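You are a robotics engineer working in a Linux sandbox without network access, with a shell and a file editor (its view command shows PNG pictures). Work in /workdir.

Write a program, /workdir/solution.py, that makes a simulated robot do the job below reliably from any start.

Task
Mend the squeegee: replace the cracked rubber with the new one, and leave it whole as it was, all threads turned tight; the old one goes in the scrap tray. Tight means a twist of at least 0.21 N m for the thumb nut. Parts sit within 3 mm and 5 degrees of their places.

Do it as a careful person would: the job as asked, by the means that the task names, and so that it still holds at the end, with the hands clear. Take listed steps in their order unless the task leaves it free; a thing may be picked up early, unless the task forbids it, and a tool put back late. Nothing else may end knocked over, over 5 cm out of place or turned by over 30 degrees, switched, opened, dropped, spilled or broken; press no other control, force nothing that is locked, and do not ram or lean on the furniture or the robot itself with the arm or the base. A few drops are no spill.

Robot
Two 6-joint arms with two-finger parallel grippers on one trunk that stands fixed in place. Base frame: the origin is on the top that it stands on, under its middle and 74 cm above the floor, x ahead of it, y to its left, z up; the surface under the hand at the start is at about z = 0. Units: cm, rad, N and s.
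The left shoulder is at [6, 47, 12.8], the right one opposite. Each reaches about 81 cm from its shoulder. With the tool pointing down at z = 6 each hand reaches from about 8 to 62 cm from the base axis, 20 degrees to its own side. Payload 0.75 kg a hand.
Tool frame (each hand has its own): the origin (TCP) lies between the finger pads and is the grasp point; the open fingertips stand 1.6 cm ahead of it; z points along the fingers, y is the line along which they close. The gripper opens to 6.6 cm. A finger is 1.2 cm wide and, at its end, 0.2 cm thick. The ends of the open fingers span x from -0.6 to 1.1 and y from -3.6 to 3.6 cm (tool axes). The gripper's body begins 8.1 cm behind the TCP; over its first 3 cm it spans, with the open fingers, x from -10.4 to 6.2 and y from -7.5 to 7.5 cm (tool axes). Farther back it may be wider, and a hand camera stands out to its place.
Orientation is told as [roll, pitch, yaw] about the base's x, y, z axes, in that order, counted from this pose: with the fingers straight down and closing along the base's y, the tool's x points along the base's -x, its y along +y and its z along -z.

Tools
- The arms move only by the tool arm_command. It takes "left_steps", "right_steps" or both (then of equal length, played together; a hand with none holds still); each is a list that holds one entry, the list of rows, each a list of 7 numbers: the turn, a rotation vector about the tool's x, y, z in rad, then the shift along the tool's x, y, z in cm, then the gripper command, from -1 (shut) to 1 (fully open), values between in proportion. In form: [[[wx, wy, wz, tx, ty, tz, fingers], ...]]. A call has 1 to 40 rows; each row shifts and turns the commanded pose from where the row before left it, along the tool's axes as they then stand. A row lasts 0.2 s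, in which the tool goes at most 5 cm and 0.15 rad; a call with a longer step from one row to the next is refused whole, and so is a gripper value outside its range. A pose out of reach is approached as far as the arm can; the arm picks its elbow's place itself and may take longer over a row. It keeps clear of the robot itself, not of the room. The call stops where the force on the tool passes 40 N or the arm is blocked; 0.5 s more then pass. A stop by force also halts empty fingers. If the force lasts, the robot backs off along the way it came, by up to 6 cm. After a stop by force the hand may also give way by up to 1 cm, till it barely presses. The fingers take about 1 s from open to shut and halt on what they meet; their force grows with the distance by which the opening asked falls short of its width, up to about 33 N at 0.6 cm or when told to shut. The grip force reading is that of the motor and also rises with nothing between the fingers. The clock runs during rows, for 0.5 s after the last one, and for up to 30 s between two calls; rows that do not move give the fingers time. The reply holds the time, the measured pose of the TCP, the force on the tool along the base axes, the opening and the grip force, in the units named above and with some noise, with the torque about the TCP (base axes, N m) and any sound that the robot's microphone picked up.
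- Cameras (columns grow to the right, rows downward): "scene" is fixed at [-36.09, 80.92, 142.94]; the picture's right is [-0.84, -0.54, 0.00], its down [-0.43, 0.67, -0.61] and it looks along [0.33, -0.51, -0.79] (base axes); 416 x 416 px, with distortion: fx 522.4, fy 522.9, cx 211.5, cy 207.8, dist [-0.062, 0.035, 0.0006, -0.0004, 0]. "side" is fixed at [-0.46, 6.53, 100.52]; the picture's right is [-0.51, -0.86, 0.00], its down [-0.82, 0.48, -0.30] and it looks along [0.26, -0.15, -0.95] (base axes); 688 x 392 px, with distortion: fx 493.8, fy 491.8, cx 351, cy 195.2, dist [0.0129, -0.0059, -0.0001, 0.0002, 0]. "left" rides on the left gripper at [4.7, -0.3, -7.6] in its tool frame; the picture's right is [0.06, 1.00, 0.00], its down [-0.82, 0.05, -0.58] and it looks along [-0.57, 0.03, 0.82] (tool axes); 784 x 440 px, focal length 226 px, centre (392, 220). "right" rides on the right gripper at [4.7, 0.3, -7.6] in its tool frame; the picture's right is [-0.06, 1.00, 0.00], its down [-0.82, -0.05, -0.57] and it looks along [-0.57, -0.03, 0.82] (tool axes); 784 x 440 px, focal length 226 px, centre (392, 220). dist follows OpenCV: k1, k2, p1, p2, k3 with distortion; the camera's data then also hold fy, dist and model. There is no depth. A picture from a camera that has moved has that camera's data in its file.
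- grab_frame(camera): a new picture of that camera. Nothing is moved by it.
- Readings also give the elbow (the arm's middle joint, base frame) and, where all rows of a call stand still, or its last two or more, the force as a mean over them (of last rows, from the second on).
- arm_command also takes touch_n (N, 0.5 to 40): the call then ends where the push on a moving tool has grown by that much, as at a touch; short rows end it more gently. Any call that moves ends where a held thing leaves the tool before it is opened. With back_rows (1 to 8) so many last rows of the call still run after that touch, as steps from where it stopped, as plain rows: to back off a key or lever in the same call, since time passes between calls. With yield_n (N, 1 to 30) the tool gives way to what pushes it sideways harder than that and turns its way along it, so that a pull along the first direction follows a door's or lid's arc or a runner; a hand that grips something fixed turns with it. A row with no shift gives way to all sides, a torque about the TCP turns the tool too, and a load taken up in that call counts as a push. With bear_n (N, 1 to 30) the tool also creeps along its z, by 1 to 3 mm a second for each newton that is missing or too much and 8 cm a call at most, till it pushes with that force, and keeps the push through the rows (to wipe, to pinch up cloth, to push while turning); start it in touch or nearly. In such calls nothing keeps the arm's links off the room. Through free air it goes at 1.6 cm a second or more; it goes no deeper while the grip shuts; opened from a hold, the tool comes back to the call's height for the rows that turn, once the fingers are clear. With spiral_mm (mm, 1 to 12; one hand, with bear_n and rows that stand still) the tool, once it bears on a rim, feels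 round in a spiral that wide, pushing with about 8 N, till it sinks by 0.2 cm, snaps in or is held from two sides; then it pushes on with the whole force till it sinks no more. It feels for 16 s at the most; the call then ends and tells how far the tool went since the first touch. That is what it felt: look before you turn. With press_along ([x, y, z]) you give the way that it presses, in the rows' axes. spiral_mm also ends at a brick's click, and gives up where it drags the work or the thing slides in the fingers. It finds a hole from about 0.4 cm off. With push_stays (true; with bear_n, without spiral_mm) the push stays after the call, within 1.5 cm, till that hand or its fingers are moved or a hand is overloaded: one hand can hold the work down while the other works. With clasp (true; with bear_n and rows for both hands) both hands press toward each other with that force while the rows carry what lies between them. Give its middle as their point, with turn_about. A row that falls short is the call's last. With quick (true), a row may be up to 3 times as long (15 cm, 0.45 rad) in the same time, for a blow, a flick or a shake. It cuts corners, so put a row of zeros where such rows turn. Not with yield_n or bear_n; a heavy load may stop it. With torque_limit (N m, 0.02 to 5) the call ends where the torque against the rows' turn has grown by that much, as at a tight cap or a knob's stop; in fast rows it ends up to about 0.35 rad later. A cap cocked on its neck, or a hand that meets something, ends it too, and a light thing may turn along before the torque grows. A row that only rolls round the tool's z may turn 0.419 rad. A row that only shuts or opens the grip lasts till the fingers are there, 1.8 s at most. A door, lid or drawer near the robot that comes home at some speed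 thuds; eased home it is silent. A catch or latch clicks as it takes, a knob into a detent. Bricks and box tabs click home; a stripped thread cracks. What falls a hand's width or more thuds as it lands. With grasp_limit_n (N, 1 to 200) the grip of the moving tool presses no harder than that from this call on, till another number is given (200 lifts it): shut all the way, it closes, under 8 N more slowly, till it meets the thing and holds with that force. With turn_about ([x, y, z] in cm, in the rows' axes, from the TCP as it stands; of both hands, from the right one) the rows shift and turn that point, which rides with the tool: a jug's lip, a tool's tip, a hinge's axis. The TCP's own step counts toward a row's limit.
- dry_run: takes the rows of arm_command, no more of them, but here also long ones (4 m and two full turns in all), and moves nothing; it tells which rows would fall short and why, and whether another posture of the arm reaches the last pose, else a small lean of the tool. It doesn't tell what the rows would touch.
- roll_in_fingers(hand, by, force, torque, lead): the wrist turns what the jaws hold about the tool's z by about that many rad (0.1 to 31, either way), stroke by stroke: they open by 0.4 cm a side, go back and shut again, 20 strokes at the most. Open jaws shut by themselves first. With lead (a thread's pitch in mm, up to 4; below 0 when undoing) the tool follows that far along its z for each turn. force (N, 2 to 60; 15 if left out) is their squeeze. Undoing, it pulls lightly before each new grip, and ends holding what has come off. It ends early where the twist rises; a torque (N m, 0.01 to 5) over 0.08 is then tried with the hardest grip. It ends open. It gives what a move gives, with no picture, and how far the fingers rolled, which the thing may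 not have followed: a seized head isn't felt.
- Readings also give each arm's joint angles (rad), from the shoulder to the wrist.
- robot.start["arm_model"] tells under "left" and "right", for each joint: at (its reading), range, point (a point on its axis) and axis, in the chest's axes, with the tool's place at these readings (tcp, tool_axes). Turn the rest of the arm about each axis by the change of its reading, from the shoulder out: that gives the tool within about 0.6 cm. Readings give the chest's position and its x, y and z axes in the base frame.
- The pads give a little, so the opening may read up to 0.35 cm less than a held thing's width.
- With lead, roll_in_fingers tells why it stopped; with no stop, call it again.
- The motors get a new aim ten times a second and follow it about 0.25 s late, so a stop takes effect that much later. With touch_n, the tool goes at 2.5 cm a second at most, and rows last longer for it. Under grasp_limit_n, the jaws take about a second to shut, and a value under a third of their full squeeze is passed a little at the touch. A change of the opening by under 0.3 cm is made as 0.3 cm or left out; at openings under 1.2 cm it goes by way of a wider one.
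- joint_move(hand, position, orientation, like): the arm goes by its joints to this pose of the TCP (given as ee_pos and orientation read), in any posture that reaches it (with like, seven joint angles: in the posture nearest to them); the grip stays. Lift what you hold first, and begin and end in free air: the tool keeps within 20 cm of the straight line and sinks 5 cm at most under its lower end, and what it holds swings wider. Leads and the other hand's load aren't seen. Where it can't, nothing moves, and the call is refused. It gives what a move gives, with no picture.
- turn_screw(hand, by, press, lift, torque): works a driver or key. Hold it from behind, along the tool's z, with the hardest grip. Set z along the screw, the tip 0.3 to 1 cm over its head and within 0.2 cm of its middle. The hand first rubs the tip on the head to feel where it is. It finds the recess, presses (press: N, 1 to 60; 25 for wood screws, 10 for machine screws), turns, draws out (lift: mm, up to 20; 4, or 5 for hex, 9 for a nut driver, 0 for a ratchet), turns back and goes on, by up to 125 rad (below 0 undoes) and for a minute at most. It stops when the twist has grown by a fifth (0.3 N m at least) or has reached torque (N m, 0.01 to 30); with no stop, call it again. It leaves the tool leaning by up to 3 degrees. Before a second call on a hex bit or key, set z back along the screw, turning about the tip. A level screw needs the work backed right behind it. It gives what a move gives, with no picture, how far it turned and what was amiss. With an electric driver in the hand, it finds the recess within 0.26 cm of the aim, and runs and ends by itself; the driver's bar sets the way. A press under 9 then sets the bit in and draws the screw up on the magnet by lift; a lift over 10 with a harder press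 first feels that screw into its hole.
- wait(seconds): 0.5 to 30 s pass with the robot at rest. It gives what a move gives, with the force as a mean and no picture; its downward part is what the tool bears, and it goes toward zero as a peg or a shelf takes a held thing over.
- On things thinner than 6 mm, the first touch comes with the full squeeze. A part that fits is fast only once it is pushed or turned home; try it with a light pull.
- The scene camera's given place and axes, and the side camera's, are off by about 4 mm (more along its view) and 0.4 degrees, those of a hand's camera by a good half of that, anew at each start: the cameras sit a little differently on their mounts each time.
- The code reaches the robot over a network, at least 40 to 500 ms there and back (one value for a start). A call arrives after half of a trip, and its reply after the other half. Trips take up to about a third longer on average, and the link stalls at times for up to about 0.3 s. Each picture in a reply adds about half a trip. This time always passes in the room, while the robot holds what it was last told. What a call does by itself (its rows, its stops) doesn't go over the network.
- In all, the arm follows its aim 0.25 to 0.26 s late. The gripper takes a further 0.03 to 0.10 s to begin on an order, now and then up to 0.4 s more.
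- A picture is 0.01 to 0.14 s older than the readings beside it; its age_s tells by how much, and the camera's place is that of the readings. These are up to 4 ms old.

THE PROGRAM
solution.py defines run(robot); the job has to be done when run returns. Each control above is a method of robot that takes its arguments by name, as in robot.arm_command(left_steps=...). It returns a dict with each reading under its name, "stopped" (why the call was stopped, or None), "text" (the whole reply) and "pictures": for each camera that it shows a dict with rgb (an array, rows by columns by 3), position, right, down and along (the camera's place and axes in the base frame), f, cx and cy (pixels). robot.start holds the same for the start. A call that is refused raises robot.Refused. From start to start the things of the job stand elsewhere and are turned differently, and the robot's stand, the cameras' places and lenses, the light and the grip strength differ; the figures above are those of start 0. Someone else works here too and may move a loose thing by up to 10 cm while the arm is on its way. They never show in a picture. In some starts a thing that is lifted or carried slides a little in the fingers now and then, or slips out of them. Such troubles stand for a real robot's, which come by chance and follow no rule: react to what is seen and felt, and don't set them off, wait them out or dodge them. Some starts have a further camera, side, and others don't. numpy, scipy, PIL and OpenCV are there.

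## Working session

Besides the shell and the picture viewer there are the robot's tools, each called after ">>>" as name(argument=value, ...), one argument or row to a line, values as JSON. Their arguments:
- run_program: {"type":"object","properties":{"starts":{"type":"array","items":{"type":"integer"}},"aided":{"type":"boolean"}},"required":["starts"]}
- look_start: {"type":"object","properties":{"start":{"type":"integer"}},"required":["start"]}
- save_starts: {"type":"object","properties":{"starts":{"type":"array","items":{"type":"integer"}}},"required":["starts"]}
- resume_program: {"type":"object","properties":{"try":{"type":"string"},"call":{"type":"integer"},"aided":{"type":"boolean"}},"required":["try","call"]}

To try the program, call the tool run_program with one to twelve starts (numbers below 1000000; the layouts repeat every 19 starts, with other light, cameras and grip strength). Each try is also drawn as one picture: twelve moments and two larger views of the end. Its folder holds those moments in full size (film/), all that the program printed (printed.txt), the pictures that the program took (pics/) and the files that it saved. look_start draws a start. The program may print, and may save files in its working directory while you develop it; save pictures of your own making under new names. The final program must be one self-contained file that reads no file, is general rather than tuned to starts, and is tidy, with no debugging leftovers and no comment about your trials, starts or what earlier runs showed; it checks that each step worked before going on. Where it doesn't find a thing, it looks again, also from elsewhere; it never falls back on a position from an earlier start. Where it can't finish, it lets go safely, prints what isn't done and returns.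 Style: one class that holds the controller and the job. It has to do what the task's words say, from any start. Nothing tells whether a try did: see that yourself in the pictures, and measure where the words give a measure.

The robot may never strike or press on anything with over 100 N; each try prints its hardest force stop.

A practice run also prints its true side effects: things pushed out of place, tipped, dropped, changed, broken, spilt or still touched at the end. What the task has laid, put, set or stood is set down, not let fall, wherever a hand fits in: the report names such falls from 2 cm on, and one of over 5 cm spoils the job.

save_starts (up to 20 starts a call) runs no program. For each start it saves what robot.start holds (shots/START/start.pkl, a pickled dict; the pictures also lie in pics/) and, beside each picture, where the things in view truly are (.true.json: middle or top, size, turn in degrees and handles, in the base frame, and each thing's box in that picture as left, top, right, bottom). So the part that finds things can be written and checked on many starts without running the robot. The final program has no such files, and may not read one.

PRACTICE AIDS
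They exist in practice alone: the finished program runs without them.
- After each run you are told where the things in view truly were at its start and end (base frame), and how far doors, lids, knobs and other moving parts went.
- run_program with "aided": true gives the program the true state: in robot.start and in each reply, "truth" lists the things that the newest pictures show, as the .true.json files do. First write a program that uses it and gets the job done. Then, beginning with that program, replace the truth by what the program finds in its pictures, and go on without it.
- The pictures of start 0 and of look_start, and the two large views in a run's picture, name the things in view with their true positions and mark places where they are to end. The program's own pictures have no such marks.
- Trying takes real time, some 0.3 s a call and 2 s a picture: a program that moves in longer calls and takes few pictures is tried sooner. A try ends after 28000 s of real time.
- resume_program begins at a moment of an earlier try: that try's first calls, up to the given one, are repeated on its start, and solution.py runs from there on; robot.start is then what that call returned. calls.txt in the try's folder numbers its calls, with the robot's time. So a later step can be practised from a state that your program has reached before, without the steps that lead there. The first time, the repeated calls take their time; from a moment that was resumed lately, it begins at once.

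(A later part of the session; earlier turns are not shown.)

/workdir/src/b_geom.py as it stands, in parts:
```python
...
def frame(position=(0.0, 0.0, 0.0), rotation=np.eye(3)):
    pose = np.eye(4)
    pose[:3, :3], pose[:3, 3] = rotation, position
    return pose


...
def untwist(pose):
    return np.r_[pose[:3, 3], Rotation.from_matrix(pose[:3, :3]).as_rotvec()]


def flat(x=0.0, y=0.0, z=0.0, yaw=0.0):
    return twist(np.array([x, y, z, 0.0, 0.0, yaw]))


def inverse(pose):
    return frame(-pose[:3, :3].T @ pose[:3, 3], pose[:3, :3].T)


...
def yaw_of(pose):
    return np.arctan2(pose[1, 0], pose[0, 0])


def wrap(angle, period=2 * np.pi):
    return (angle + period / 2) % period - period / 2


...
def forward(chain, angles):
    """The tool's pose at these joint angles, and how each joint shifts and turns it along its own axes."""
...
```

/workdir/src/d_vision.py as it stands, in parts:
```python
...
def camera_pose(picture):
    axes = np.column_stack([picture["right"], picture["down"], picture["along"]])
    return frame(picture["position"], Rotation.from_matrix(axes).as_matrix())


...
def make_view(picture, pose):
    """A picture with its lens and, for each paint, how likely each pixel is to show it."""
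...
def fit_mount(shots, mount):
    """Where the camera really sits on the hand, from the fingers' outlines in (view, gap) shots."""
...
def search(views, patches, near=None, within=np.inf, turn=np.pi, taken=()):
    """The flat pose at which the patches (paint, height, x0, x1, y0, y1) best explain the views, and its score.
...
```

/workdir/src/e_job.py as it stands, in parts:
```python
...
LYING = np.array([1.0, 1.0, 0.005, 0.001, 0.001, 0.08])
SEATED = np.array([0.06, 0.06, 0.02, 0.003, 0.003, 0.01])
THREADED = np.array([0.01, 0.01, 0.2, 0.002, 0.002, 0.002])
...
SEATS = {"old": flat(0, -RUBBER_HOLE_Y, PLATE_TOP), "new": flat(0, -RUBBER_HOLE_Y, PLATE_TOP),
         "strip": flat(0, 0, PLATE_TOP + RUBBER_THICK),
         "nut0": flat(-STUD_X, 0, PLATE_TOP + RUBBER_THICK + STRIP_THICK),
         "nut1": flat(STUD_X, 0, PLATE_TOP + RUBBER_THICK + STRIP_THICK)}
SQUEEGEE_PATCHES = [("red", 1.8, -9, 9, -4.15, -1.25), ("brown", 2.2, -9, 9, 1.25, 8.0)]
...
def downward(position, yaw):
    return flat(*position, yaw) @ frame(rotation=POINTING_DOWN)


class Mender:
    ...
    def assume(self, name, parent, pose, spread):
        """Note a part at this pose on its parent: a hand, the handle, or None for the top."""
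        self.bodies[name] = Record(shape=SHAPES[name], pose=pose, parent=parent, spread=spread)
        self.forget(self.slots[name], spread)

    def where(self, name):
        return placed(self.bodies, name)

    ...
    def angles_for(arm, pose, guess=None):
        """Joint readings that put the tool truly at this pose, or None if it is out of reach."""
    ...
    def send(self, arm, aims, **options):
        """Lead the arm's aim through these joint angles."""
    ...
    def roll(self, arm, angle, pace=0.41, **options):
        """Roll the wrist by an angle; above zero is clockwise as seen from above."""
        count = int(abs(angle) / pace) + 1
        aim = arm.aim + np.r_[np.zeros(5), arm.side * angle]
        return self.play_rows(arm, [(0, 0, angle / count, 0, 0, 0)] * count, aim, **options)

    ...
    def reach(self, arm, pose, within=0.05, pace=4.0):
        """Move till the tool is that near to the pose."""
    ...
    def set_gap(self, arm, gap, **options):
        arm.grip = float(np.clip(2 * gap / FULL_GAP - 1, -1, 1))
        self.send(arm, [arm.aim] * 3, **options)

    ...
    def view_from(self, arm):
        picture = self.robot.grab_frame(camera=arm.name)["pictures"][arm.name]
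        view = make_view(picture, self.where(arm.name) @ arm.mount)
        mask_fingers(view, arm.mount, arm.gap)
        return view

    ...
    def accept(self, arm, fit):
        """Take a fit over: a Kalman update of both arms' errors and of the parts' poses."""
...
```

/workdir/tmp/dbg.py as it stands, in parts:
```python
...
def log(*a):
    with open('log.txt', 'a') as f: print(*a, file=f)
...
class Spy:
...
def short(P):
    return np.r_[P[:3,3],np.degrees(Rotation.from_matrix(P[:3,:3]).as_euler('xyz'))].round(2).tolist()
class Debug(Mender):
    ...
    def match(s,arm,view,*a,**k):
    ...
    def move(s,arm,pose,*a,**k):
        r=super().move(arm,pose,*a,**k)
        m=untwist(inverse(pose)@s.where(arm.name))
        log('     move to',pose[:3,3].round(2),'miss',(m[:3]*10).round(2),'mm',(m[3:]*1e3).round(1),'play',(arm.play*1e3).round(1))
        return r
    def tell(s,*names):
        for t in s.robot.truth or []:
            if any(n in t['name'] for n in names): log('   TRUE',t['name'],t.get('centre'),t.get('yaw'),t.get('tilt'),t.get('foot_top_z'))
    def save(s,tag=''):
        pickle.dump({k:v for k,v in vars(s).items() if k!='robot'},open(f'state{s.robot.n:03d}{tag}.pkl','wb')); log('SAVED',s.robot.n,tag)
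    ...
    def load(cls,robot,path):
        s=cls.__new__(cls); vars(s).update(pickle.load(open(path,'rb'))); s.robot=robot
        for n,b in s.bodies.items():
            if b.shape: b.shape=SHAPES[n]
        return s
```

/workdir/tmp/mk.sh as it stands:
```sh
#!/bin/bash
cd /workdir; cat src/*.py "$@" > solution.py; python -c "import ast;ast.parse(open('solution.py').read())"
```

View /workdir/runs/008_start0/fit003.jpg

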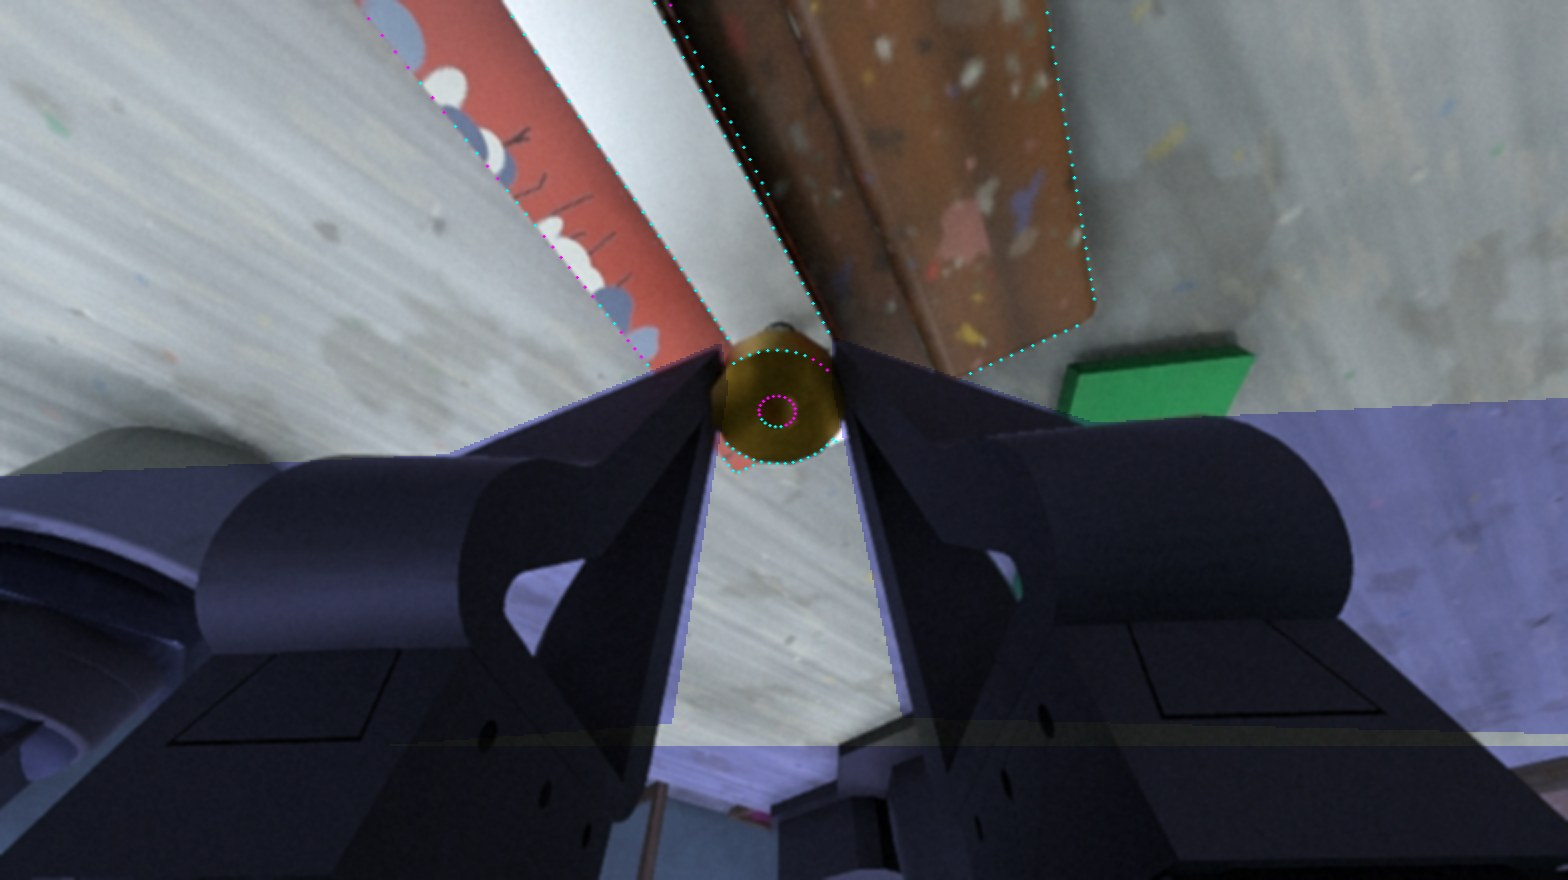

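```bash
cd /workdir; python - <<'E'
import pickle
d=pickle.load(open('shots/0/start.pkl','rb'))
print(d.keys()); print(d['text'][:1500]); print(d['arm_model']['right'])
E
sed -n 1,14p runs/007_start0/log.txt; grep -n "grab\|roll\|t=" runs/007_start0/log.txt | sed -n 14,50p | cut -c1-170
```

```text
dict_keys(['stopped', 'text', 'time', 'left_ee_pos', 'left_orientation', 'left_contact_force', 'left_ft_torque', 'left_finger_gap', 'left_gripper_force', 'left_joint angles', 'left_elbow', 'right_ee_pos', 'right_orientation', 'right_contact_force', 'right_ft_torque', 'right_finger_gap', 'right_gripper_force', 'right_joint angles', 'right_elbow', 'chest position', 'chest axes', 'pictures', 'arm_model'])
time: 0.0
left_ee_pos: [34.64, 7.42, 21.46]
left_orientation: [0.009, 0.007, -0.003]
left_contact_force: [0.5, 0.5, -0.3]
left_ft_torque: [0.04, 0.0, 0.01]
left_finger_gap: 6.61
left_gripper_force: 0.0
left_joint angles: [0.944, 0.497, 0.0, 0.904, 0.002, 1.752, 0.941]
left_elbow: [17.51, 31.21, 36.31]
right_ee_pos: [27.2, -22.79, 32.59]
right_orientation: [-0.007, 0.006, 0.0]
right_contact_force: [0.7, 0.0, 0.8]
right_ft_torque: [-0.04, 0.03, -0.01]
right_finger_gap: 6.61
right_gripper_force: 0.0
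right_joint angles: [0.852, -0.068, 0.0, 1.319, 0.0, 1.899, 0.852]
right_elbow: [8.61, -44.1, 43.09]
chest position: [-0.01, -0.02, 12.8]
chest axes: [[1.0, 0.0, 0.0], [0.0, 1.0, 0.0], [0.0, 0.0, 1.0]]
{'at': [0.85224, -0.06807, 0.0, 1.31964, -0.00035, 1.89979, 0.85172], 'range': [[-3.05433, 3.05433], [-1.81514, 1.22173], [0.0, 0.0], [0.03491, 3.10669], [-3.05433, 3.05433], [-1.8326, 2.19911], [-3.05433, 3.05433]], 'point': [[6.0, -47.0, -4.8], [6.0, -47.0, 0.0], [6.0, -47.0, 0.0], [8.57, -44.06, 30.34], [21.07, -29.77, 36.62], [27.32, -22.62, 39.75], [27.25, -22.7, 29.28]], 'axis': [[0.0, 0.0, 1.0], [-0.7528, 0.6582, 0.0], [0.0, 0.0, 0.0], [-0.7528, 0.6582, 0.0], [0.625, 0.7148, 0.3138], [-0.7528, 0.6583, -0.0003], [-0.0062, -0.0075, -1.0]], 'slides': [False, False, False, False, False, False, False], 'tcp': [27.2, -22.77, 19.78], 'tool_axes': [[-1.0, 0.0003, 0.0054], [0.0003, 1.0, -0.0075], [-0.0054, -0.0075, -1.0]]}
mount left 0.9913793103448276
mount right 1.0
#1 t=3.6 arm_command left 13 {} pos [24.99, 40.29, 26.13] q6 0.33 F [0.6, 0.3, 0.0] T [0.1, 0.02, 0.04] gap 6.61 0.0   []
     move to [25. 40. 26.] miss [ 0.1  2.9 -1.3] mm [13.1 -7.1 -1. ] play [ 0.9 18.   9.7  5.   5.8  2.8]
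#2 t=6.4 arm_command right 10 {} pos [25.69, -6.5, 15.37] q6 1.503 F [-1.1, -2.4, -2.0] T [0.22, -0.03, -0.02] gap 6.61 0.0   []
     move to [25.7 -6.5 16. ] miss [ 0.09 -0.04  6.3 ] mm [10.7 -5.2 -1.5] play [ 2.7 18.  10.6  3.4  4.9  4.8]
#3 grab right
search 0.6294955 [26.0, -8.5, 0.0, 0.0, 0.0, -109.19]
   fit001 {'handle': '105/112', 'old': '34/43', 'strip': '106/108', 'nut0': '65/75', 'nut1': '74/74'} toolstep [-0.111 -0.091 -0.157 -0.05   0.003  0.004]
        handle None [26.41, -7.49, 0.0, -0.0, -0.0, -109.79]
        old handle [0.0, -1.38, 0.91, -0.01, -0.01, -0.09]
        strip handle [0.0, -0.01, 1.8, 0.07, 0.02, 0.02]
        nut0 handle [-5.0, 0.0, 2.63, -0.0, 0.01, -0.0]
        nut1 handle [5.0, 0.0, 2.6, -0.0, -0.01, 0.0]
56:#14 t=27.1 arm_command right 5 {} pos [24.34, -12.02, 4.59] q6 2.822 F [-1.6, -2.1, -0.9] T [0.22, -0.07, -0.03] gap 3.99 0.1   []
58:#15 t=28.9 arm_command right 5 {} pos [24.31, -12.16, 4.46] q6 2.822 F [0.0, -0.6, 0.4] T [-0.14, 0.11, 0.0] gap 3.99 0.1   []
60:#16 t=30.7 arm_command right 5 {} pos [24.32, -12.07, 4.24] q6 2.82 F [-0.2, -1.1, -2.2] T [0.23, -0.04, -0.04] gap 3.99 0.0   []
62:#17 t=32.6 arm_command right 5 {} pos [24.4, -12.13, 4.25] q6 2.819 F [3.2, 6.1, 0.1] T [-0.18, 0.16, -0.02] gap 3.99 0.0   []
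64:#18 t=34.5 arm_command right 5 {} pos [24.35, -12.13, 4.31] q6 2.822 F [-0.6, 1.3, -1.9] T [0.18, -0.05, -0.01] gap 3.99 0.1   []
66:#19 t=36.3 arm_command right 3 {'grasp_limit_n': 200} pos [24.3, -12.2, 4.3] q6 2.822 F [-1.1, -3.8, 0.8] T [0.22, -0.07, 0.0] gap 2.66 33.3   []
67:#20 t=40.1 arm_command right 14 {} pos [24.29, -12.11, 4.37] q6 -2.861 F [-0.8, 0.3, -0.1] T [-0.26, 0.14, -0.03] gap 2.52 32.3   []
68:#21 t=41.7 arm_command right 3 {} pos [24.3, -12.1, 4.38] q6 -2.88 F [-2.5, -3.7, -1.6] T [0.17, -0.05, -0.08] gap 3.81 0.0   []
69:#22 t=45.5 arm_command right 14 {} pos [24.41, -12.08, 4.39] q6 2.817 F [-0.3, -1.7, -2.2] T [0.25, -0.05, -0.04] gap 3.81 0.1   []
70:#23 grab right
80:#24 t=48.0 arm_command right 5 {} pos [24.31, -12.3, 4.37] q6 2.82 F [1.8, 4.5, -0.6] T [-0.25, 0.09, 0.03] gap 3.81 0.0   []
82:#25 t=49.8 arm_command right 5 {} pos [24.26, -12.13, 4.6] q6 2.82 F [-3.0, -6.2, -1.8] T [0.23, -0.07, -0.02] gap 3.81 0.1   []
84:#26 t=52.1 arm_command right 3 {'grasp_limit_n': 12} pos [24.32, -12.05, 4.61] q6 2.822 F [-1.3, -3.5, -0.5] T [0.22, -0.06, 0.02] gap 2.69 10.3   []
85:#27 t=55.7 arm_command right 14 {} pos [24.45, -11.98, 4.65] q6 -2.864 F [1.3, 0.4, 0.9] T [0.18, 0.05, -0.04] gap 2.55 9.5   []
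86:#28 t=57.5 arm_command right 3 {} pos [24.37, -11.98, 4.65] q6 -2.873 F [2.6, 3.6, -0.2] T [0.07, 0.04, -0.08] gap 3.85 0.1   []
87:#29 t=61.1 arm_command right 14 {} pos [24.34, -12.03, 4.67] q6 2.806 F [0.2, 3.9, 0.5] T [-0.22, 0.06, 0.05] gap 3.85 0.1   []
88:#30 grab right
98:#31 t=63.6 arm_command right 5 {} pos [24.32, -12.2, 4.61] q6 2.82 F [-0.6, -2.2, -1.6] T [0.19, -0.06, -0.01] gap 3.85 0.2   []
100:#32 t=65.4 arm_command right 5 {} pos [24.24, -12.25, 4.71] q6 2.822 F [-0.9, -1.4, -2.4] T [0.19, -0.06, -0.01] gap 3.85 0.1   []
102:#33 t=67.7 arm_command right 3 {'grasp_limit_n': 12} pos [24.27, -12.26, 4.72] q6 2.819 F [1.8, 5.2, 2.4] T [-0.15, 0.27, 0.0] gap 2.69 10.3   []
103:#34 t=71.3 arm_command right 14 {} pos [24.2, -12.29, 4.79] q6 -2.869 F [0.1, 0.6, 4.2] T [0.0, -0.06, -0.01] gap 2.55 9.7   []
104:#35 t=73.1 arm_command right 3 {} pos [24.28, -12.16, 4.78] q6 -2.878 F [-0.3, -1.5, -0.8] T [0.26, -0.08, -0.08] gap 3.85 0.0   []
105:#36 t=76.7 arm_command right 14 {} pos [24.27, -12.2, 4.78] q6 2.803 F [-0.1, 1.4, -1.2] T [0.15, -0.17, 0.04] gap 3.85 0.1   []
106:#37 grab right
116:#38 t=79.1 arm_command right 5 {} pos [24.38, -12.35, 4.8] q6 2.817 F [1.8, 1.5, -1.4] T [0.12, -0.06, -0.02] gap 3.85 0.1   []
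118:#39 t=81.0 arm_command right 5 {} pos [24.22, -12.32, 4.59] q6 2.819 F [3.4, 6.3, 0.1] T [-0.22, 0.1, 0.01] gap 3.85 0.1   []
120:#40 t=82.9 arm_command right 5 {} pos [24.29, -12.33, 4.62] q6 2.822 F [1.7, 4.0, -0.5] T [-0.23, 0.02, 0.01] gap 3.85 0.1   []
122:#41 t=85.1 arm_command right 3 {'grasp_limit_n': 12} pos [24.31, -12.34, 4.63] q6 2.82 F [2.6, 5.8, 0.0] T [-0.25, 0.08, 0.04] gap 2.69 9.8   []
123:#42 t=88.9 arm_command right 14 {} pos [24.24, -12.4, 4.73] q6 -2.864 F [2.4, 3.7, 4.0] T [-0.18, 0.17, -0.06] gap 2.55 9.1   []
124:#43 t=90.6 arm_command right 3 {} pos [24.3, -12.34, 4.72] q6 -2.883 F [1.5, 2.8, 0.1] T [-0.23, 0.02, -0.02] gap 3.85 0.0   []
125:#44 t=94.2 arm_command right 14 {} pos [24.28, -12.38, 4.75] q6 2.808 F [-0.3, 0.0, -1.5] T [0.09, -0.03, 0.02] gap 3.85 0.1   []
126:#45 grab right
136:#46 t=96.7 arm_command right 5 {} pos [24.45, -12.34, 4.96] q6 2.812 F [3.0, 5.3, -0.2] T [-0.19, 0.11, -0.05] gap 3.85 0.2   []
138:#47 t=98.5 arm_command right 5 {} pos [24.35, -12.42, 4.83] q6 2.819 F [0.1, -0.8, -1.9] T [0.21, -0.09, 0.02] gap 3.85 0.0   []
140:#48 t=101.0 arm_command right 3 {'grasp_limit_n': 12} pos [24.32, -12.41, 4.84] q6 2.815 F [3.0, 5.5, 0.8] T [-0.26, 0.13, 0.0] gap 2.69 10.1   []
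141:#49 t=104.7 arm_command right 14 {} pos [24.25, -12.44, 4.93] q6 -2.875 F [1.8, 2.9, 4.9] T [-0.22, 0.16, -0.1] gap 2.55 10.1   []
142:#50 t=106.3 arm_command right 3 {} pos [24.39, -12.43, 4.91] q6 -2.878 F [0.5, 1.9, 0.3] T [-0.12, 0.11, 0.0] gap 3.85 0.1   []
```

```bash
cd /workdir; grep -n "t=" runs/009_start0/log.txt | head -24 | cut -c1-220; cat > tmp/x6.py <<'E'

class Exp(Debug):
    def look(s,arm,*a):
        v=s.view_from(arm); f=s.match(arm,v,*a); s.accept(arm,f); s.tell('nut','strip'); return f
    def yaw_for_roll(s,arm,p,roll):
        return np.arctan2(*(p-arm.chain.points[0])[1::-1])-roll
    def press(s,arm,depth):
        goal=s.angles_for(arm,frame((0,0,-depth))@s.where(arm.name),arm.angles)
        d=goal-arm.angles
        s.send(arm,[goal+np.sign(d)*arm.play*(abs(d)>.1*abs(d).max())]*3)
def run(robot):
    s=Exp.load(Spy(robot),'/workdir/runs/008_start0/state185.pkl'); s.robot.n=185
    R=s.arms['right']
    y0=s.yaw_for_roll(R,s.where('nut1')[:3,3],-2.85)
    for i,(by,pace) in enumerate([(4.5,0.41),(5.0,0.2),(5.0,0.2)]):
        s.reach(R,downward(s.where('nut1')[:3,3]+(0,0,2.2),y0),0.15)
        s.set_gap(R,0,grasp_limit_n=200)
        s.press(R,0.15)
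        st=s.roll(R,by,pace,torque_limit=0.1)
        s.robot.grab_frame(camera='scene'); s.tell('nut','strip')
        s.send(R,[R.angles]*2)
        s.set_gap(R,3.8)
        s.roll(R,-2.85-R.angles[5])
        s.look(R); s.save()
        if st: break
    y0=s.yaw_for_roll(R,s.where('nut1')[:3,3],-1.5)
    s.reach(R,downward(s.where('nut1')[:3,3]+(0,0,2.2),y0),0.1)
    s.set_gap(R,0,grasp_limit_n=200)
    s.press(R,0.5)
    s.save()
    s.roll(R,-0.5,0.1)
    for i in range(44):
        aim=R.aim+np.r_[np.zeros(5),0.04]
        s.send(R,[aim]*4); log('   lag',(R.aim-R.angles)[5].round(3))
        if i%2==1: s.robot.grab_frame(camera='scene'); s.tell('nut')
E
tmp/mk.sh tmp/dbg.py tmp/x6.py
```

```text
1:#186 t=401.9 arm_command right 5 {} pos [23.84, -13.2, 4.7] q6 -2.885 F [2.7, 5.6, -0.5] T [-0.25, 0.03, 0.03] gap 3.85 0.1   []
3:#187 t=403.5 arm_command right 3 {'grasp_limit_n': 200} pos [23.79, -13.17, 4.7] q6 -2.889 F [-0.5, 1.3, -0.3] T [-0.06, -0.18, 0.05] gap 2.62 32.9   []
4:#188 t=405.0 arm_command right 3 {} pos [23.87, -13.11, 4.62] q6 -2.887 F [0.1, -2.0, 10.9] T [-0.14, 0.07, 0.0] gap 2.52 33.2   []
5:#189 t=408.6 arm_command right 14 {'torque_limit': 0.12} pos [23.89, -13.09, 4.44] q6 2.794 F [0.1, -0.6, 4.5] T [0.03, -0.29, 0.08] gap 2.48 32.7   []
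6:#190 t=409.9 arm_command right 2 {} pos [23.88, -13.09, 4.43] q6 2.8 F [-1.1, -2.5, -0.3] T [0.28, -0.11, -0.1] gap 2.48 33.1   []
7:#191 t=411.6 arm_command right 3 {} pos [23.89, -13.07, 4.43] q6 2.791 F [0.6, 1.9, -2.2] T [0.23, -0.08, -0.05] gap 3.78 0.1   []
8:#192 t=415.2 arm_command right 14 {} pos [23.88, -13.07, 4.44] q6 -2.838 F [-1.4, -1.9, -0.9] T [-0.01, -0.04, 0.0] gap 3.78 0.1   []
19:#194 t=417.9 arm_command right 5 {} pos [23.78, -13.2, 4.56] q6 -2.89 F [1.2, 2.9, -0.2] T [-0.21, 0.09, 0.01] gap 3.78 0.0   []
21:#195 t=419.7 arm_command right 3 {'grasp_limit_n': 200} pos [23.77, -13.16, 4.58] q6 -2.892 F [-0.2, 1.0, 0.5] T [-0.05, -0.22, 0.03] gap 2.62 32.9   []
22:#196 t=421.1 arm_command right 3 {} pos [23.77, -13.16, 4.57] q6 -2.892 F [-0.1, 1.0, 17.6] T [-0.31, -0.06, 0.01] gap 2.62 32.7   []
23:#197 t=425.8 arm_command right 14 {'torque_limit': 0.12} pos [23.86, -13.04, 4.36] q6 2.611 F [0.7, 0.6, 2.0] T [0.01, 0.03, -0.22] gap 2.48 33.0 STOP stopped in row 14 (right hand): the torque grew by the amount aske
28:#199 t=427.8 arm_command right 3 {} pos [23.88, -13.04, 4.35] q6 2.592 F [-0.2, -1.2, 19.4] T [-0.19, 0.22, -0.13] gap 2.48 32.3   []
29:#200 t=429.1 arm_command right 2 {} pos [23.89, -13.03, 4.34] q6 1.993 F [-1.5, -2.3, 14.7] T [-0.09, 0.19, -0.04] gap 2.48 32.8   []
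30:#201 t=430.1 arm_command right 1 {} pos [23.89, -13.02, 4.34] q6 2.033 F [-0.6, -0.1, 20.4] T [-0.26, 0.13, 0.06] gap 2.48 32.9   []
32:#202 t=431.1 arm_command right 1 {} pos [23.89, -13.02, 4.34] q6 2.098 F [-0.4, -3.7, 15.2] T [-0.16, 0.28, 0.01] gap 2.48 32.9   []
34:#203 t=432.2 arm_command right 1 {} pos [23.89, -13.01, 4.33] q6 2.155 F [-0.2, 0.3, 19.6] T [-0.29, 0.16, 0.07] gap 2.48 33.4   []
40:#205 t=433.7 arm_command right 1 {} pos [23.9, -13.0, 4.32] q6 2.208 F [-3.1, -5.5, 13.9] T [0.03, -0.1, 0.06] gap 2.48 32.8   []
42:#206 t=434.8 arm_command right 1 {} pos [23.9, -13.0, 4.31] q6 2.276 F [-0.9, -3.6, 14.0] T [-0.03, 0.15, 0.04] gap 2.48 32.7   []
44:#207 t=435.8 arm_command right 1 {} pos [23.9, -13.0, 4.31] q6 2.337 F [-1.3, -6.2, 11.8] T [0.27, -0.12, 0.03] gap 2.48 33.0   []
50:#209 t=437.3 arm_command right 1 {} pos [23.9, -12.99, 4.31] q6 2.402 F [0.0, -3.2, 13.6] T [-0.06, 0.3, 0.01] gap 2.48 32.8   []
52:#210 t=438.4 arm_command right 1 {} pos [23.9, -12.99, 4.31] q6 2.449 F [-3.6, -4.8, 12.0] T [0.09, -0.24, 0.1] gap 2.48 33.0   []
54:#211 t=439.4 arm_command right 1 {} pos [23.89, -12.99, 4.32] q6 2.515 F [-1.1, -2.9, 13.3] T [-0.04, 0.2, 0.01] gap 2.48 32.5   []
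60:#213 t=441.0 arm_command right 1 {} pos [23.89, -12.98, 4.31] q6 2.567 F [-0.2, 1.4, 18.0] T [-0.25, 0.04, 0.11] gap 2.48 32.5   []
62:#214 t=442.1 arm_command right 1 {} pos [23.89, -12.98, 4.31] q6 2.634 F [-0.4, -1.3, 14.3] T [-0.05, 0.1, 0.04] gap 2.48 32.7   []
```

>>> resume_program(
  try="008_start0",
  call=185,
  aided=true,
)

```text
start 0: the program ran to its end; ended at 543 s after 98 calls; force stops 0; side effects: sq nut1 is still touched; picture: runs/010_start0/film.png
truly, at the start (base frame, cm): squeegee handle middle [28.7, -7.6, 2.2], turned -112.0 degrees; new rubber middle [24.9, -29.3, 0.5], turned -131.0 degrees; clamp strip middle [25.7, -6.5, 2.2], turned -112.0 degrees; thumb nut middle [27.5, -1.8, 3.3], turned -112.0 degrees; thumb nut middle [23.8, -11.1, 3.3], turned -112.0 degrees; cracked rubber middle [24.4, -5.9, 1.4], turned -112.0 degrees; scrap top [32.6, 21.9, 0.4], turned -79.0 degrees; scrap tray middle [32.6, 21.9, 1.3], turned -79.0 degrees; squeegee leaflet middle [54.8, -5.0, 13.3], turned -85.0 degrees
truly, at the end (base frame, cm): squeegee handle middle [28.8, -10.0, 2.2], turned -123.0 degrees; new rubber middle [24.9, -29.3, 0.5], turned -131.0 degrees; clamp strip middle [26.1, -8.3, 2.2], turned -123.0 degrees; thumb nut middle [28.8, -4.0, 3.3], turned -123.0 degrees; thumb nut middle [23.3, -12.4, 3.3], turned -74.0 degrees; cracked rubber middle [24.9, -7.5, 1.3], turned -123.0 degrees; scrap top [32.6, 21.9, 0.4], turned -79.0 degrees; squeegee leaflet middle [54.8, -5.0, 13.3], turned -85.0 degrees; scrap tray middle [32.6, 21.9, 1.3], turned -79.0 degrees
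```

```bash
cd /workdir; grep -v "^        \|move to" runs/010_start0/log.txt | sed 's/arm_command right//; s/TRUE thumb nut/N/' | cut -c1-230 | awk '/^#/{printf "\n%s",$0;next}{printf " |%s",$0}' | sed 's/  */ /g; s/0 \[2.6, 4.1\]//g' | cut -c1-330
```

```text
#186 t=401.9 5 {} pos [23.82, -13.19, 4.8] q6 -2.885 F [2.5, 6.3, -0.4] T [-0.25, 0.03, 0.02] gap 3.85 0.1 []
#187 t=403.5 3 {'grasp_limit_n': 200} pos [23.77, -13.18, 4.8] q6 -2.889 F [-0.5, 1.1, -0.3] T [-0.04, -0.21, 0.06] gap 2.62 32.9 []
#188 t=405.0 3 {} pos [23.77, -13.18, 4.8] q6 -2.889 F [0.8, 0.5, 15.7] T [-0.34, -0.01, -0.04] gap 2.62 33.6 []
#189 t=409.2 11 {'torque_limit': 0.1} pos [23.83, -13.25, 4.71] q6 1.597 F [-0.4, -0.4, 5.5] T [0.04, -0.11, 0.04] gap 2.52 32.7 []
#190 grab scene | TRUE clamp strip [24.9, -7.6, 2.2] -109.0 0 [1.8, 2.6] | N [26.5, -2.9, 3.3] -109.0  | N [23.2, -12.3, 3.5] -12.0 0 [2.7, 4.2]
#191 t=410.9 2 {} pos [23.82, -13.25, 4.7] q6 1.597 F [2.3, 3.7, 0.1] T [-0.22, -0.04, -0.01] gap 2.52 32.9 []
#192 t=412.6 3 {} pos [23.82, -13.25, 4.71] q6 1.595 F [3.7, 6.8, 0.3] T [-0.23, 0.09, 0.03] gap 3.81 0.1 []
#193 t=415.7 11 {} pos [23.87, -13.33, 4.69] q6 -2.84 F [2.0, 1.1, -0.7] T [0.0, 0.05, -0.02] gap 3.81 0.0 []
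#194 grab right | fit001 {'handle': '45/46', 'old': '53/73', 'strip': '59/61', 'nut1': '65/70'} toolstep [ 0.033 -0.013 -0.012 0. -0. 0. ] | TRUE clamp strip [24.9, -7.6, 2.2] -109.0 0 [1.8, 2.6] | N [26.5, -2.9, 3.3] -109.0  | N [23.2, -12.3, 3.5] -12.0 0 [2.7, 4.2] |SAVED 194 
#195 t=418.3 5 {} pos [23.68, -13.24, 4.87] q6 -2.889 F [2.0, 4.7, -0.9] T [0.09, 0.03, 0.0] gap 3.81 0.0 []
#196 t=419.9 3 {'grasp_limit_n': 200} pos [23.7, -13.27, 4.86] q6 -2.885 F [2.6, 4.7, 0.5] T [-0.1, 0.01, -0.01] gap 2.62 33.3 []
#197 t=421.4 3 {} pos [23.7, -13.27, 4.86] q6 -2.89 F [1.8, 2.8, 14.1] T [-0.29, 0.02, 0.04] gap 2.62 33.0 []
#198 t=427.6 26 {'torque_limit': 0.1} pos [23.77, -13.27, 4.75] q6 2.108 F [0.7, -0.5, 6.3] T [-0.09, -0.12, 0.05] gap 2.52 33.0 []
#199 grab scene | TRUE clamp strip [24.8, -7.6, 2.2] -109.0 0 [1.8, 2.6] | N [26.5, -2.9, 3.3] -109.0  | N [23.2, -12.3, 3.4] 55.0 
#200 t=429.4 2 {} pos [23.76, -13.26, 4.75] q6 2.112 F [-0.1, -0.4, -0.6] T [0.25, -0.08, -0.01] gap 2.52 32.5 []
#201 t=431.1 3 {} pos [23.76, -13.26, 4.75] q6 2.105 F [0.8, 2.6, 0.6] T [-0.2, -0.03, 0.04] gap 3.81 0.0 []
#202 t=434.5 13 {} pos [23.84, -13.27, 4.74] q6 -2.833 F [2.3, 3.6, 0.1] T [-0.1, 0.1, 0.0] gap 3.81 0.1 []
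#203 grab right | fit002 {'handle': '44/46', 'old': '52/74', 'strip': '59/61', 'nut1': '68/71'} toolstep [-0.002 -0.002 0.007 0.001 -0.001 0. ] | TRUE clamp strip [24.8, -7.6, 2.2] -109.0 0 [1.8, 2.6] | N [26.5, -2.9, 3.3] -109.0  | N [23.2, -12.3, 3.4] 55.0  |SAVED 203 
#204 t=437.0 5 {} pos [23.64, -13.35, 4.6] q6 -2.885 F [-3.0, -4.5, -1.9] T [0.26, -0.09, -0.04] gap 3.81 0.0 []
#205 t=438.7 3 {'grasp_limit_n': 200} pos [23.69, -13.34, 4.6] q6 -2.885 F [0.8, 2.7, 0.1] T [-0.18, 0.27, -0.01] gap 2.66 32.8 []
#206 t=440.1 3 {} pos [23.69, -13.35, 4.6] q6 -2.883 F [-0.2, 1.1, 15.4] T [-0.36, 0.02, -0.01] gap 2.66 33.3 []
#207 t=443.1 26 {'torque_limit': 0.1} pos [23.62, -13.23, 4.54] q6 -1.649 F [-1.3, -1.5, -0.7] T [-0.05, 0.04, -0.15] gap 2.48 32.6 STOP stopped in row 7 (right hand): the torque grew by the amount asked; the commanded pose is no
#208 grab scene | TRUE clamp strip [24.8, -7.6, 2.2] -108.0 0 [1.8, 2.6] | N [26.3, -2.9, 3.3] -108.0  | N [23.3, -12.4, 3.3] -4.0 
#209 t=444.9 2 {} pos [23.62, -13.23, 4.54] q6 -1.656 F [-1.2, -2.2, 1.1] T [0.16, 0.01, -0.19] gap 2.48 33.4 []
#210 t=446.6 3 {} pos [23.63, -13.22, 4.55] q6 -1.662 F [-0.6, -2.1, -0.5] T [0.08, 0.01, -0.09] gap 3.81 0.1 []
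#211 t=448.0 3 {} pos [23.65, -13.23, 4.56] q6 -2.848 F [-0.3, 0.6, -0.7] T [-0.06, 0.03, -0.01] gap 3.81 0.0 []
#212 grab right | fit003 {'handle': '45/46', 'old': '44/72', 'strip': '54/57', 'nut1': '65/71'} toolstep [-0.003 -0.045 0.008 -0.001 0. 0. ] | TRUE clamp strip [24.8, -7.6, 2.2] -108.0 0 [1.8, 2.6] | N [26.3, -2.9, 3.3] -108.0  | N [23.3, -12.4, 3.3] -3.0  |SAVED 212 
#213 t=452.4 14 {} pos [23.78, -13.42, 4.62] q6 -1.557 F [1.3, 3.5, 0.1] T [0.01, 0.08, -0.01] gap 3.81 0.0 []
#214 t=454.2 5 {} pos [23.69, -13.41, 4.64] q6 -1.552 F [-0.3, 0.9, -0.4] T [-0.02, -0.06, 0.01] gap 3.81 0.2 []
#215 t=455.9 3 {'grasp_limit_n': 200} pos [23.68, -13.4, 4.65] q6 -1.553 F [-1.0, 0.1, 0.4] T [0.04, 0.08, 0.02] gap 2.55 33.3 []
#216 t=457.4 3 {} pos [23.69, -13.4, 4.62] q6 -1.56 F [0.3, -0.8, 17.3] T [-0.27, 0.2, 0.01] gap 2.52 32.8 [] |SAVED 216 
#217 t=459.4 6 {} pos [23.66, -13.43, 4.56] q6 -2.051 F [-4.5, -6.2, 17.0] T [-0.04, 0.05, -0.09] gap 2.48 32.9 []
#218 t=461.1 4 {} pos [23.66, -13.42, 4.55] q6 -2.025 F [-0.5, -1.3, 17.3] T [-0.31, 0.09, 0.04] gap 2.48 33.1 [] | lag 0.012
#219 t=462.8 4 {} pos [23.67, -13.41, 4.55] q6 -1.986 F [0.3, -0.9, 16.7] T [-0.26, 0.07, 0.05] gap 2.48 32.5 [] | lag 0.013
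#220 grab scene | N [26.3, -3.0, 3.3] -108.0  | N [23.2, -12.5, 3.3] 18.0 
#221 t=464.9 4 {} pos [23.67, -13.4, 4.55] q6 -1.948 F [-3.0, -4.9, 13.6] T [-0.08, -0.17, 0.1] gap 2.48 32.5 [] | lag 0.015
#222 t=466.6 4 {} pos [23.68, -13.39, 4.54] q6 -1.904 F [-3.1, -5.0, 14.0] T [-0.12, -0.1, 0.07] gap 2.48 32.8 [] | lag 0.011
#223 grab scene | N [26.3, -3.0, 3.3] -108.0  | N [23.2, -12.5, 3.3] 13.0 
#224 t=468.7 4 {} pos [23.68, -13.38, 4.54] q6 -1.871 F [-4.1, -5.3, 16.4] T [-0.03, -0.17, 0.09] gap 2.48 33.3 [] | lag 0.018
#225 t=470.4 4 {} pos [23.68, -13.38, 4.53] q6 -1.822 F [-0.9, -2.1, 14.4] T [-0.28, 0.0, 0.02] gap 2.48 33.0 [] | lag 0.009
#226 grab scene | N [26.3, -2.9, 3.3] -108.0  | N [23.2, -12.5, 3.3] 8.0 
#227 t=472.5 4 {} pos [23.7, -13.34, 4.54] q6 -1.785 F [-1.6, -4.0, 12.6] T [-0.03, -0.16, 0.1] gap 2.48 33.1 [] | lag 0.012
#228 t=474.2 4 {} pos [23.7, -13.33, 4.54] q6 -1.745 F [-0.7, -4.2, 15.4] T [-0.07, -0.1, 0.11] gap 2.48 32.8 [] | lag 0.012
#229 grab scene | N [26.3, -2.9, 3.3] -108.0  | N [23.2, -12.4, 3.3] 4.0 
#230 t=476.3 4 {} pos [23.7, -13.33, 4.54] q6 -1.703 F [-2.0, -5.9, 9.6] T [0.27, -0.08, 0.01] gap 2.48 32.4 [] | lag 0.01
#231 t=477.9 4 {} pos [23.7, -13.32, 4.53] q6 -1.669 F [-0.9, -1.8, 13.1] T [-0.1, -0.12, 0.1] gap 2.48 33.0 [] | lag 0.016
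#232 grab scene | N [26.3, -2.9, 3.3] -108.0  | N [23.2, -12.4, 3.3] -1.0 
#233 t=480.0 4 {} pos [23.7, -13.31, 4.53] q6 -1.625 F [-2.7, -6.3, 13.6] T [0.18, -0.05, 0.02] gap 2.48 32.8 [] | lag 0.012
#234 t=481.7 4 {} pos [23.7, -13.31, 4.53] q6 -1.58 F [-1.9, -6.0, 10.2] T [0.29, -0.09, -0.01] gap 2.48 33.4 [] | lag 0.007
#235 grab scene | N [26.3, -2.9, 3.3] -108.0  | N [23.2, -12.4, 3.3] -6.0 
#236 t=483.8 4 {} pos [23.71, -13.3, 4.53] q6 -1.548 F [-0.6, -2.7, 15.1] T [-0.29, -0.05, 0.13] gap 2.48 33.0 [] | lag 0.015
#237 t=485.4 4 {} pos [23.71, -13.3, 4.53] q6 -1.506 F [-2.8, -5.9, 11.2] T [0.34, -0.11, 0.0] gap 2.48 33.4 [] | lag 0.013
#238 grab scene | N [26.3, -2.9, 3.3] -108.0  | N [23.2, -12.4, 3.3] -10.0 
#239 t=487.5 4 {} pos [23.71, -13.29, 4.53] q6 -1.463 F [-2.6, -5.8, 10.6] T [0.33, -0.12, 0.03] gap 2.48 33.3 [] | lag 0.01
#240 t=489.3 4 {} pos [23.71, -13.29, 4.52] q6 -1.429 F [-0.8, -2.2, 13.2] T [-0.12, -0.15, 0.08] gap 2.48 33.4 [] | lag 0.016
#241 grab scene | N [26.3, -2.9, 3.3] -108.0  | N [23.2, -12.4, 3.3] -15.0 
#242 t=491.4 4 {} pos [23.71, -13.3, 4.52] q6 -1.384 F [-1.3, -2.9, 13.9] T [-0.18, -0.03, 0.08] gap 2.48 32.6 [] | lag 0.011
#243 t=493.0 4 {} pos [23.72, -13.3, 4.52] q6 -1.353 F [-0.1, -2.2, 13.8] T [-0.13, -0.19, 0.12] gap 2.48 33.3 [] | lag 0.02
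#244 grab scene | N [26.3, -2.9, 3.3] -108.0  | N [23.2, -12.4, 3.3] -19.0 
#245 t=495.1 4 {} pos [23.72, -13.29, 4.52] q6 -1.311 F [-0.7, -2.1, 14.1] T [-0.12, -0.17, 0.11] gap 2.48 32.8 [] | lag 0.018
#246 t=496.7 4 {} pos [23.72, -13.29, 4.52] q6 -1.264 F [-1.8, -5.7, 10.1] T [0.34, -0.11, 0.05] gap 2.48 33.3 [] | lag 0.011
#247 grab scene | N [26.3, -2.9, 3.3] -108.0  | N [23.2, -12.4, 3.3] -24.0 
#248 t=498.8 4 {} pos [23.72, -13.28, 4.51] q6 -1.232 F [-1.6, -1.7, 12.7] T [-0.19, -0.19, 0.15] gap 2.48 33.0 [] | lag 0.019
#249 t=500.4 4 {} pos [23.73, -13.28, 4.51] q6 -1.187 F [-1.3, -1.1, 13.2] T [-0.13, -0.12, 0.08] gap 2.48 33.0 [] | lag 0.014
#250 grab scene | N [26.3, -2.9, 3.3] -108.0  | N [23.2, -12.4, 3.3] -29.0 
#251 t=502.6 4 {} pos [23.73, -13.27, 4.51] q6 -1.157 F [-1.2, -2.1, 13.3] T [-0.18, -0.17, 0.16] gap 2.48 32.7 [] | lag 0.024
#252 t=504.2 4 {} pos [23.73, -13.27, 4.51] q6 -1.112 F [-2.1, -6.8, 10.8] T [0.36, -0.14, 0.19] gap 2.48 32.9 [] | lag 0.019
#253 grab scene | N [26.3, -2.9, 3.3] -108.0  | N [23.2, -12.4, 3.3] -33.0 
#254 t=506.3 4 {} pos [23.73, -13.26, 4.51] q6 -1.077 F [-0.9, -2.2, 13.1] T [-0.11, -0.18, 0.24] gap 2.48 32.9 [] | lag 0.024
#255 t=508.1 4 {} pos [23.73, -13.25, 4.51] q6 -1.044 F [0.1, 0.5, 13.9] T [-0.26, -0.11, 0.22] gap 2.48 32.9 [] | lag 0.031
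#256 grab scene | N [26.3, -2.9, 3.3] -108.0  | N [23.2, -12.4, 3.3] -37.0 
#257 t=510.2 4 {} pos [23.74, -13.25, 4.5] q6 -0.99 F [0.1, 1.7, 14.5] T [-0.3, 0.1, 0.21] gap 2.48 32.8 [] | lag 0.017
#258 t=511.9 4 {} pos [23.74, -13.25, 4.5] q6 -0.956 F [0.3, 2.0, 15.0] T [-0.32, -0.02, 0.22] gap 2.48 32.9 [] | lag 0.023
#259 grab scene | N [26.3, -2.9, 3.3] -108.0  | N [23.2, -12.4, 3.3] -42.0 
#260 t=514.0 4 {} pos [23.74, -13.25, 4.5] q6 -0.92 F [1.8, 0.6, 14.7] T [-0.28, -0.02, 0.23] gap 2.48 32.9 [] | lag 0.027
#261 t=515.6 4 {} pos [23.73, -13.23, 4.49] q6 -0.88 F [2.1, 1.8, 14.5] T [-0.32, 0.08, 0.32] gap 2.48 33.0 [] | lag 0.027
#262 grab scene | N [26.3, -2.9, 3.3] -108.0  | N [23.2, -12.4, 3.3] -46.0 
#263 t=517.7 4 {} pos [23.73, -13.23, 4.49] q6 -0.846 F [-1.3, -3.2, 10.8] T [0.02, -0.1, 0.42] gap 2.48 33.2 [] | lag 0.033
#264 t=519.4 4 {} pos [23.75, -13.23, 4.48] q6 -0.81 F [-1.1, -1.2, 10.9] T [-0.05, -0.14, 0.53] gap 2.48 33.1 [] | lag 0.037
#265 grab scene | N [26.5, -2.9, 3.3] -109.0  | N [23.2, -12.4, 3.3] -49.0 
#266 t=521.4 4 {} pos [23.78, -13.23, 4.47] q6 -0.773 F [0.0, -2.7, 13.2] T [-0.14, -0.03, 0.5] gap 2.52 33.2 [] | lag 0.04
#267 t=523.1 4 {} pos [23.78, -13.23, 4.47] q6 -0.735 F [1.8, 1.2, 14.2] T [-0.23, 0.04, 0.47] gap 2.52 33.2 [] | lag 0.042
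#268 grab scene | N [26.7, -3.0, 3.3] -110.0  | N [23.2, -12.4, 3.3] -53.0 
#269 t=525.3 4 {} pos [23.78, -13.23, 4.47] q6 -0.686 F [0.2, -2.4, 11.1] T [0.17, 0.07, 0.4] gap 2.52 33.0 [] | lag 0.033
#270 t=526.9 4 {} pos [23.81, -13.25, 4.49] q6 -0.651 F [2.3, 1.5, 13.6] T [-0.25, 0.04, 0.52] gap 2.52 33.1 [] | lag 0.038
#271 grab scene | N [27.0, -3.1, 3.3] -112.0  | N [23.3, -12.4, 3.3] -57.0 
#272 t=529.1 4 {} pos [23.81, -13.25, 4.48] q6 -0.614 F [1.2, 0.6, 12.2] T [-0.11, 0.01, 0.54] gap 2.52 32.9 [] | lag 0.041
#273 t=530.7 4 {} pos [23.84, -13.26, 4.48] q6 -0.579 F [2.1, 0.7, 11.9] T [-0.17, -0.02, 0.5] gap 2.52 33.4 [] | lag 0.046
#274 grab scene | N [27.3, -3.2, 3.3] -114.0  | N [23.3, -12.4, 3.3] -61.0 
#275 t=532.9 4 {} pos [23.84, -13.26, 4.48] q6 -0.534 F [1.4, 1.1, 11.3] T [-0.2, 0.02, 0.54] gap 2.52 32.9 [] | lag 0.041
#276 t=534.5 4 {} pos [23.86, -13.27, 4.48] q6 -0.501 F [1.4, 1.3, 11.6] T [-0.17, 0.0, 0.49] gap 2.52 33.2 [] | lag 0.048
#277 grab scene | N [27.8, -3.5, 3.3] -117.0  | N [23.3, -12.4, 3.3] -65.0 
#278 t=536.7 4 {} pos [23.88, -13.27, 4.44] q6 -0.456 F [1.7, 0.9, 12.0] T [-0.13, -0.02, 0.53] gap 2.52 33.2 [] | lag 0.043
#279 t=538.3 4 {} pos [23.9, -13.27, 4.44] q6 -0.421 F [1.8, 0.8, 14.5] T [-0.27, -0.01, 0.49] gap 2.52 32.8 [] | lag 0.048
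#280 grab scene | N [28.3, -3.7, 3.3] -120.0  | N [23.3, -12.4, 3.3] -69.0 
#281 t=540.4 4 {} pos [23.92, -13.28, 4.44] q6 -0.38 F [2.6, 0.2, 11.7] T [-0.13, 0.03, 0.53] gap 2.52 33.3 [] | lag 0.047
#282 t=542.1 4 {} pos [23.93, -13.29, 4.43] q6 -0.339 F [1.3, 0.8, 11.7] T [-0.14, -0.02, 0.53] gap 2.52 32.7 [] | lag 0.046
#283 grab scene | N [28.8, -4.0, 3.3] -123.0  | N [23.3, -12.4, 3.3] -74.0 
```

```bash
cd /workdir; cat > tmp/x7.py <<'E'

class Exp(Debug):
    def look(s,arm,*a):
        v=s.view_from(arm); f=s.match(arm,v,*a); s.accept(arm,f); s.tell('nut','strip'); return f
    def prepare(s):
        st=s.robot.start
        for n,arm in s.arms.items():
            arm.mount,q=fit_mount([(make_view(st['pictures'][n],camera_pose(st['pictures'][n])),arm.gap)],arm.mount); log('mount',n,q)
        T={t['name']:t for t in st['truth']}; t=T['clamp strip']
        s.assume('handle',None,flat(*t['centre'][:2],0,np.radians(t['yaw'])),LYING*[.1,.1,1,1,1,.1])
        for n in ('old','strip','nut0','nut1'): s.assume(n,'handle',SEATS[n],THREADED if 'nut' in n else SEATED)
        L,R=s.arms['left'],s.arms['right']
        s.move(L,downward((20,62,26),0.5)); s.move(R,downward((20,-62,26),-0.5))
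        for c in ('scene','side','left','right'):
            try: s.robot.grab_frame(camera=c)
            except s.robot.Refused as e: log('refused',e)
        H=s.where('handle'); yaw=np.pi
        s.move(R,downward((25,-25,22),yaw_of(H)+np.pi/2))
        s.move(R,downward(H[:3,3]+(3,0,16),yaw_of(H)+np.pi/2))
        v=s.view_from(R); P,sc=search([v],SQUEEGEE_PATCHES,H,6,0.3); log('search',sc,short(P))
        s.assume('handle',None,P,LYING)
        s.accept(R,s.match(R,v,(16,12,8,5,3,2,2)))
        return R,yaw
    def yaw_for_roll(s,arm,p,roll):
        return np.arctan2(*(p-arm.chain.points[0])[1::-1])-roll
    def press(s,arm,depth):
        goal=s.angles_for(arm,frame((0,0,-depth))@s.where(arm.name),arm.angles)
        d=goal-arm.angles
        s.send(arm,[goal+np.sign(d)*arm.play*(abs(d)>.1*abs(d).max())]*3)
def run(robot):
    s=Exp(Spy(robot))
    R,yaw=s.prepare()
    s.set_gap(R,3.8)
    near=np.linalg.norm(s.where('handle')[:2,3])<21
    if near:
        for n in ('nut0','nut1'):
            p=s.where(n)[:3,3]; y0=s.yaw_for_roll(R,p,0.9*0+0)
            here=forward(R.chain,R.aim)[0]
            for roll in np.arange(-2.8,2.9,0.4):
                g=s.angles_for(R,downward(p+(0,0,2.2),s.yaw_for_roll(R,p,roll)))
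                if g is None: log(n,roll,'none'); continue
                w=untwist(inverse(here)@forward(R.chain,g)[0])
                r=robot.dry_run(right_steps=[[[*map(float,w[3:]),*map(float,w[:3]),0.2]]])
                log(n,p,round(roll,1),round(np.degrees(wrap(s.yaw_for_roll(R,p,roll)))),r['text'][:300].replace('\n',' / '))
        return
    y0=s.yaw_for_roll(R,s.where('nut1')[:3,3],-1.0)
    for z in (7,4.5,2.2):
        s.reach(R,downward(s.where('nut1')[:3,3]+(0,0,z),y0),0.15); s.look(R)
    s.reach(R,downward(s.where('nut1')[:3,3]+(0,0,2.2),y0),0.1)
    s.set_gap(R,0,grasp_limit_n=200)
    s.press(R,0.9)
    for i in range(24):
        aim=R.aim+np.r_[np.zeros(5),0.04]
        s.send(R,[aim]*3); log('   lag',(R.aim-R.angles)[5].round(3))
        if i%2==1: s.robot.grab_frame(camera='scene'); s.tell('nut')
E
tmp/mk.sh tmp/dbg.py tmp/x7.py
```

```text
(no output)
```

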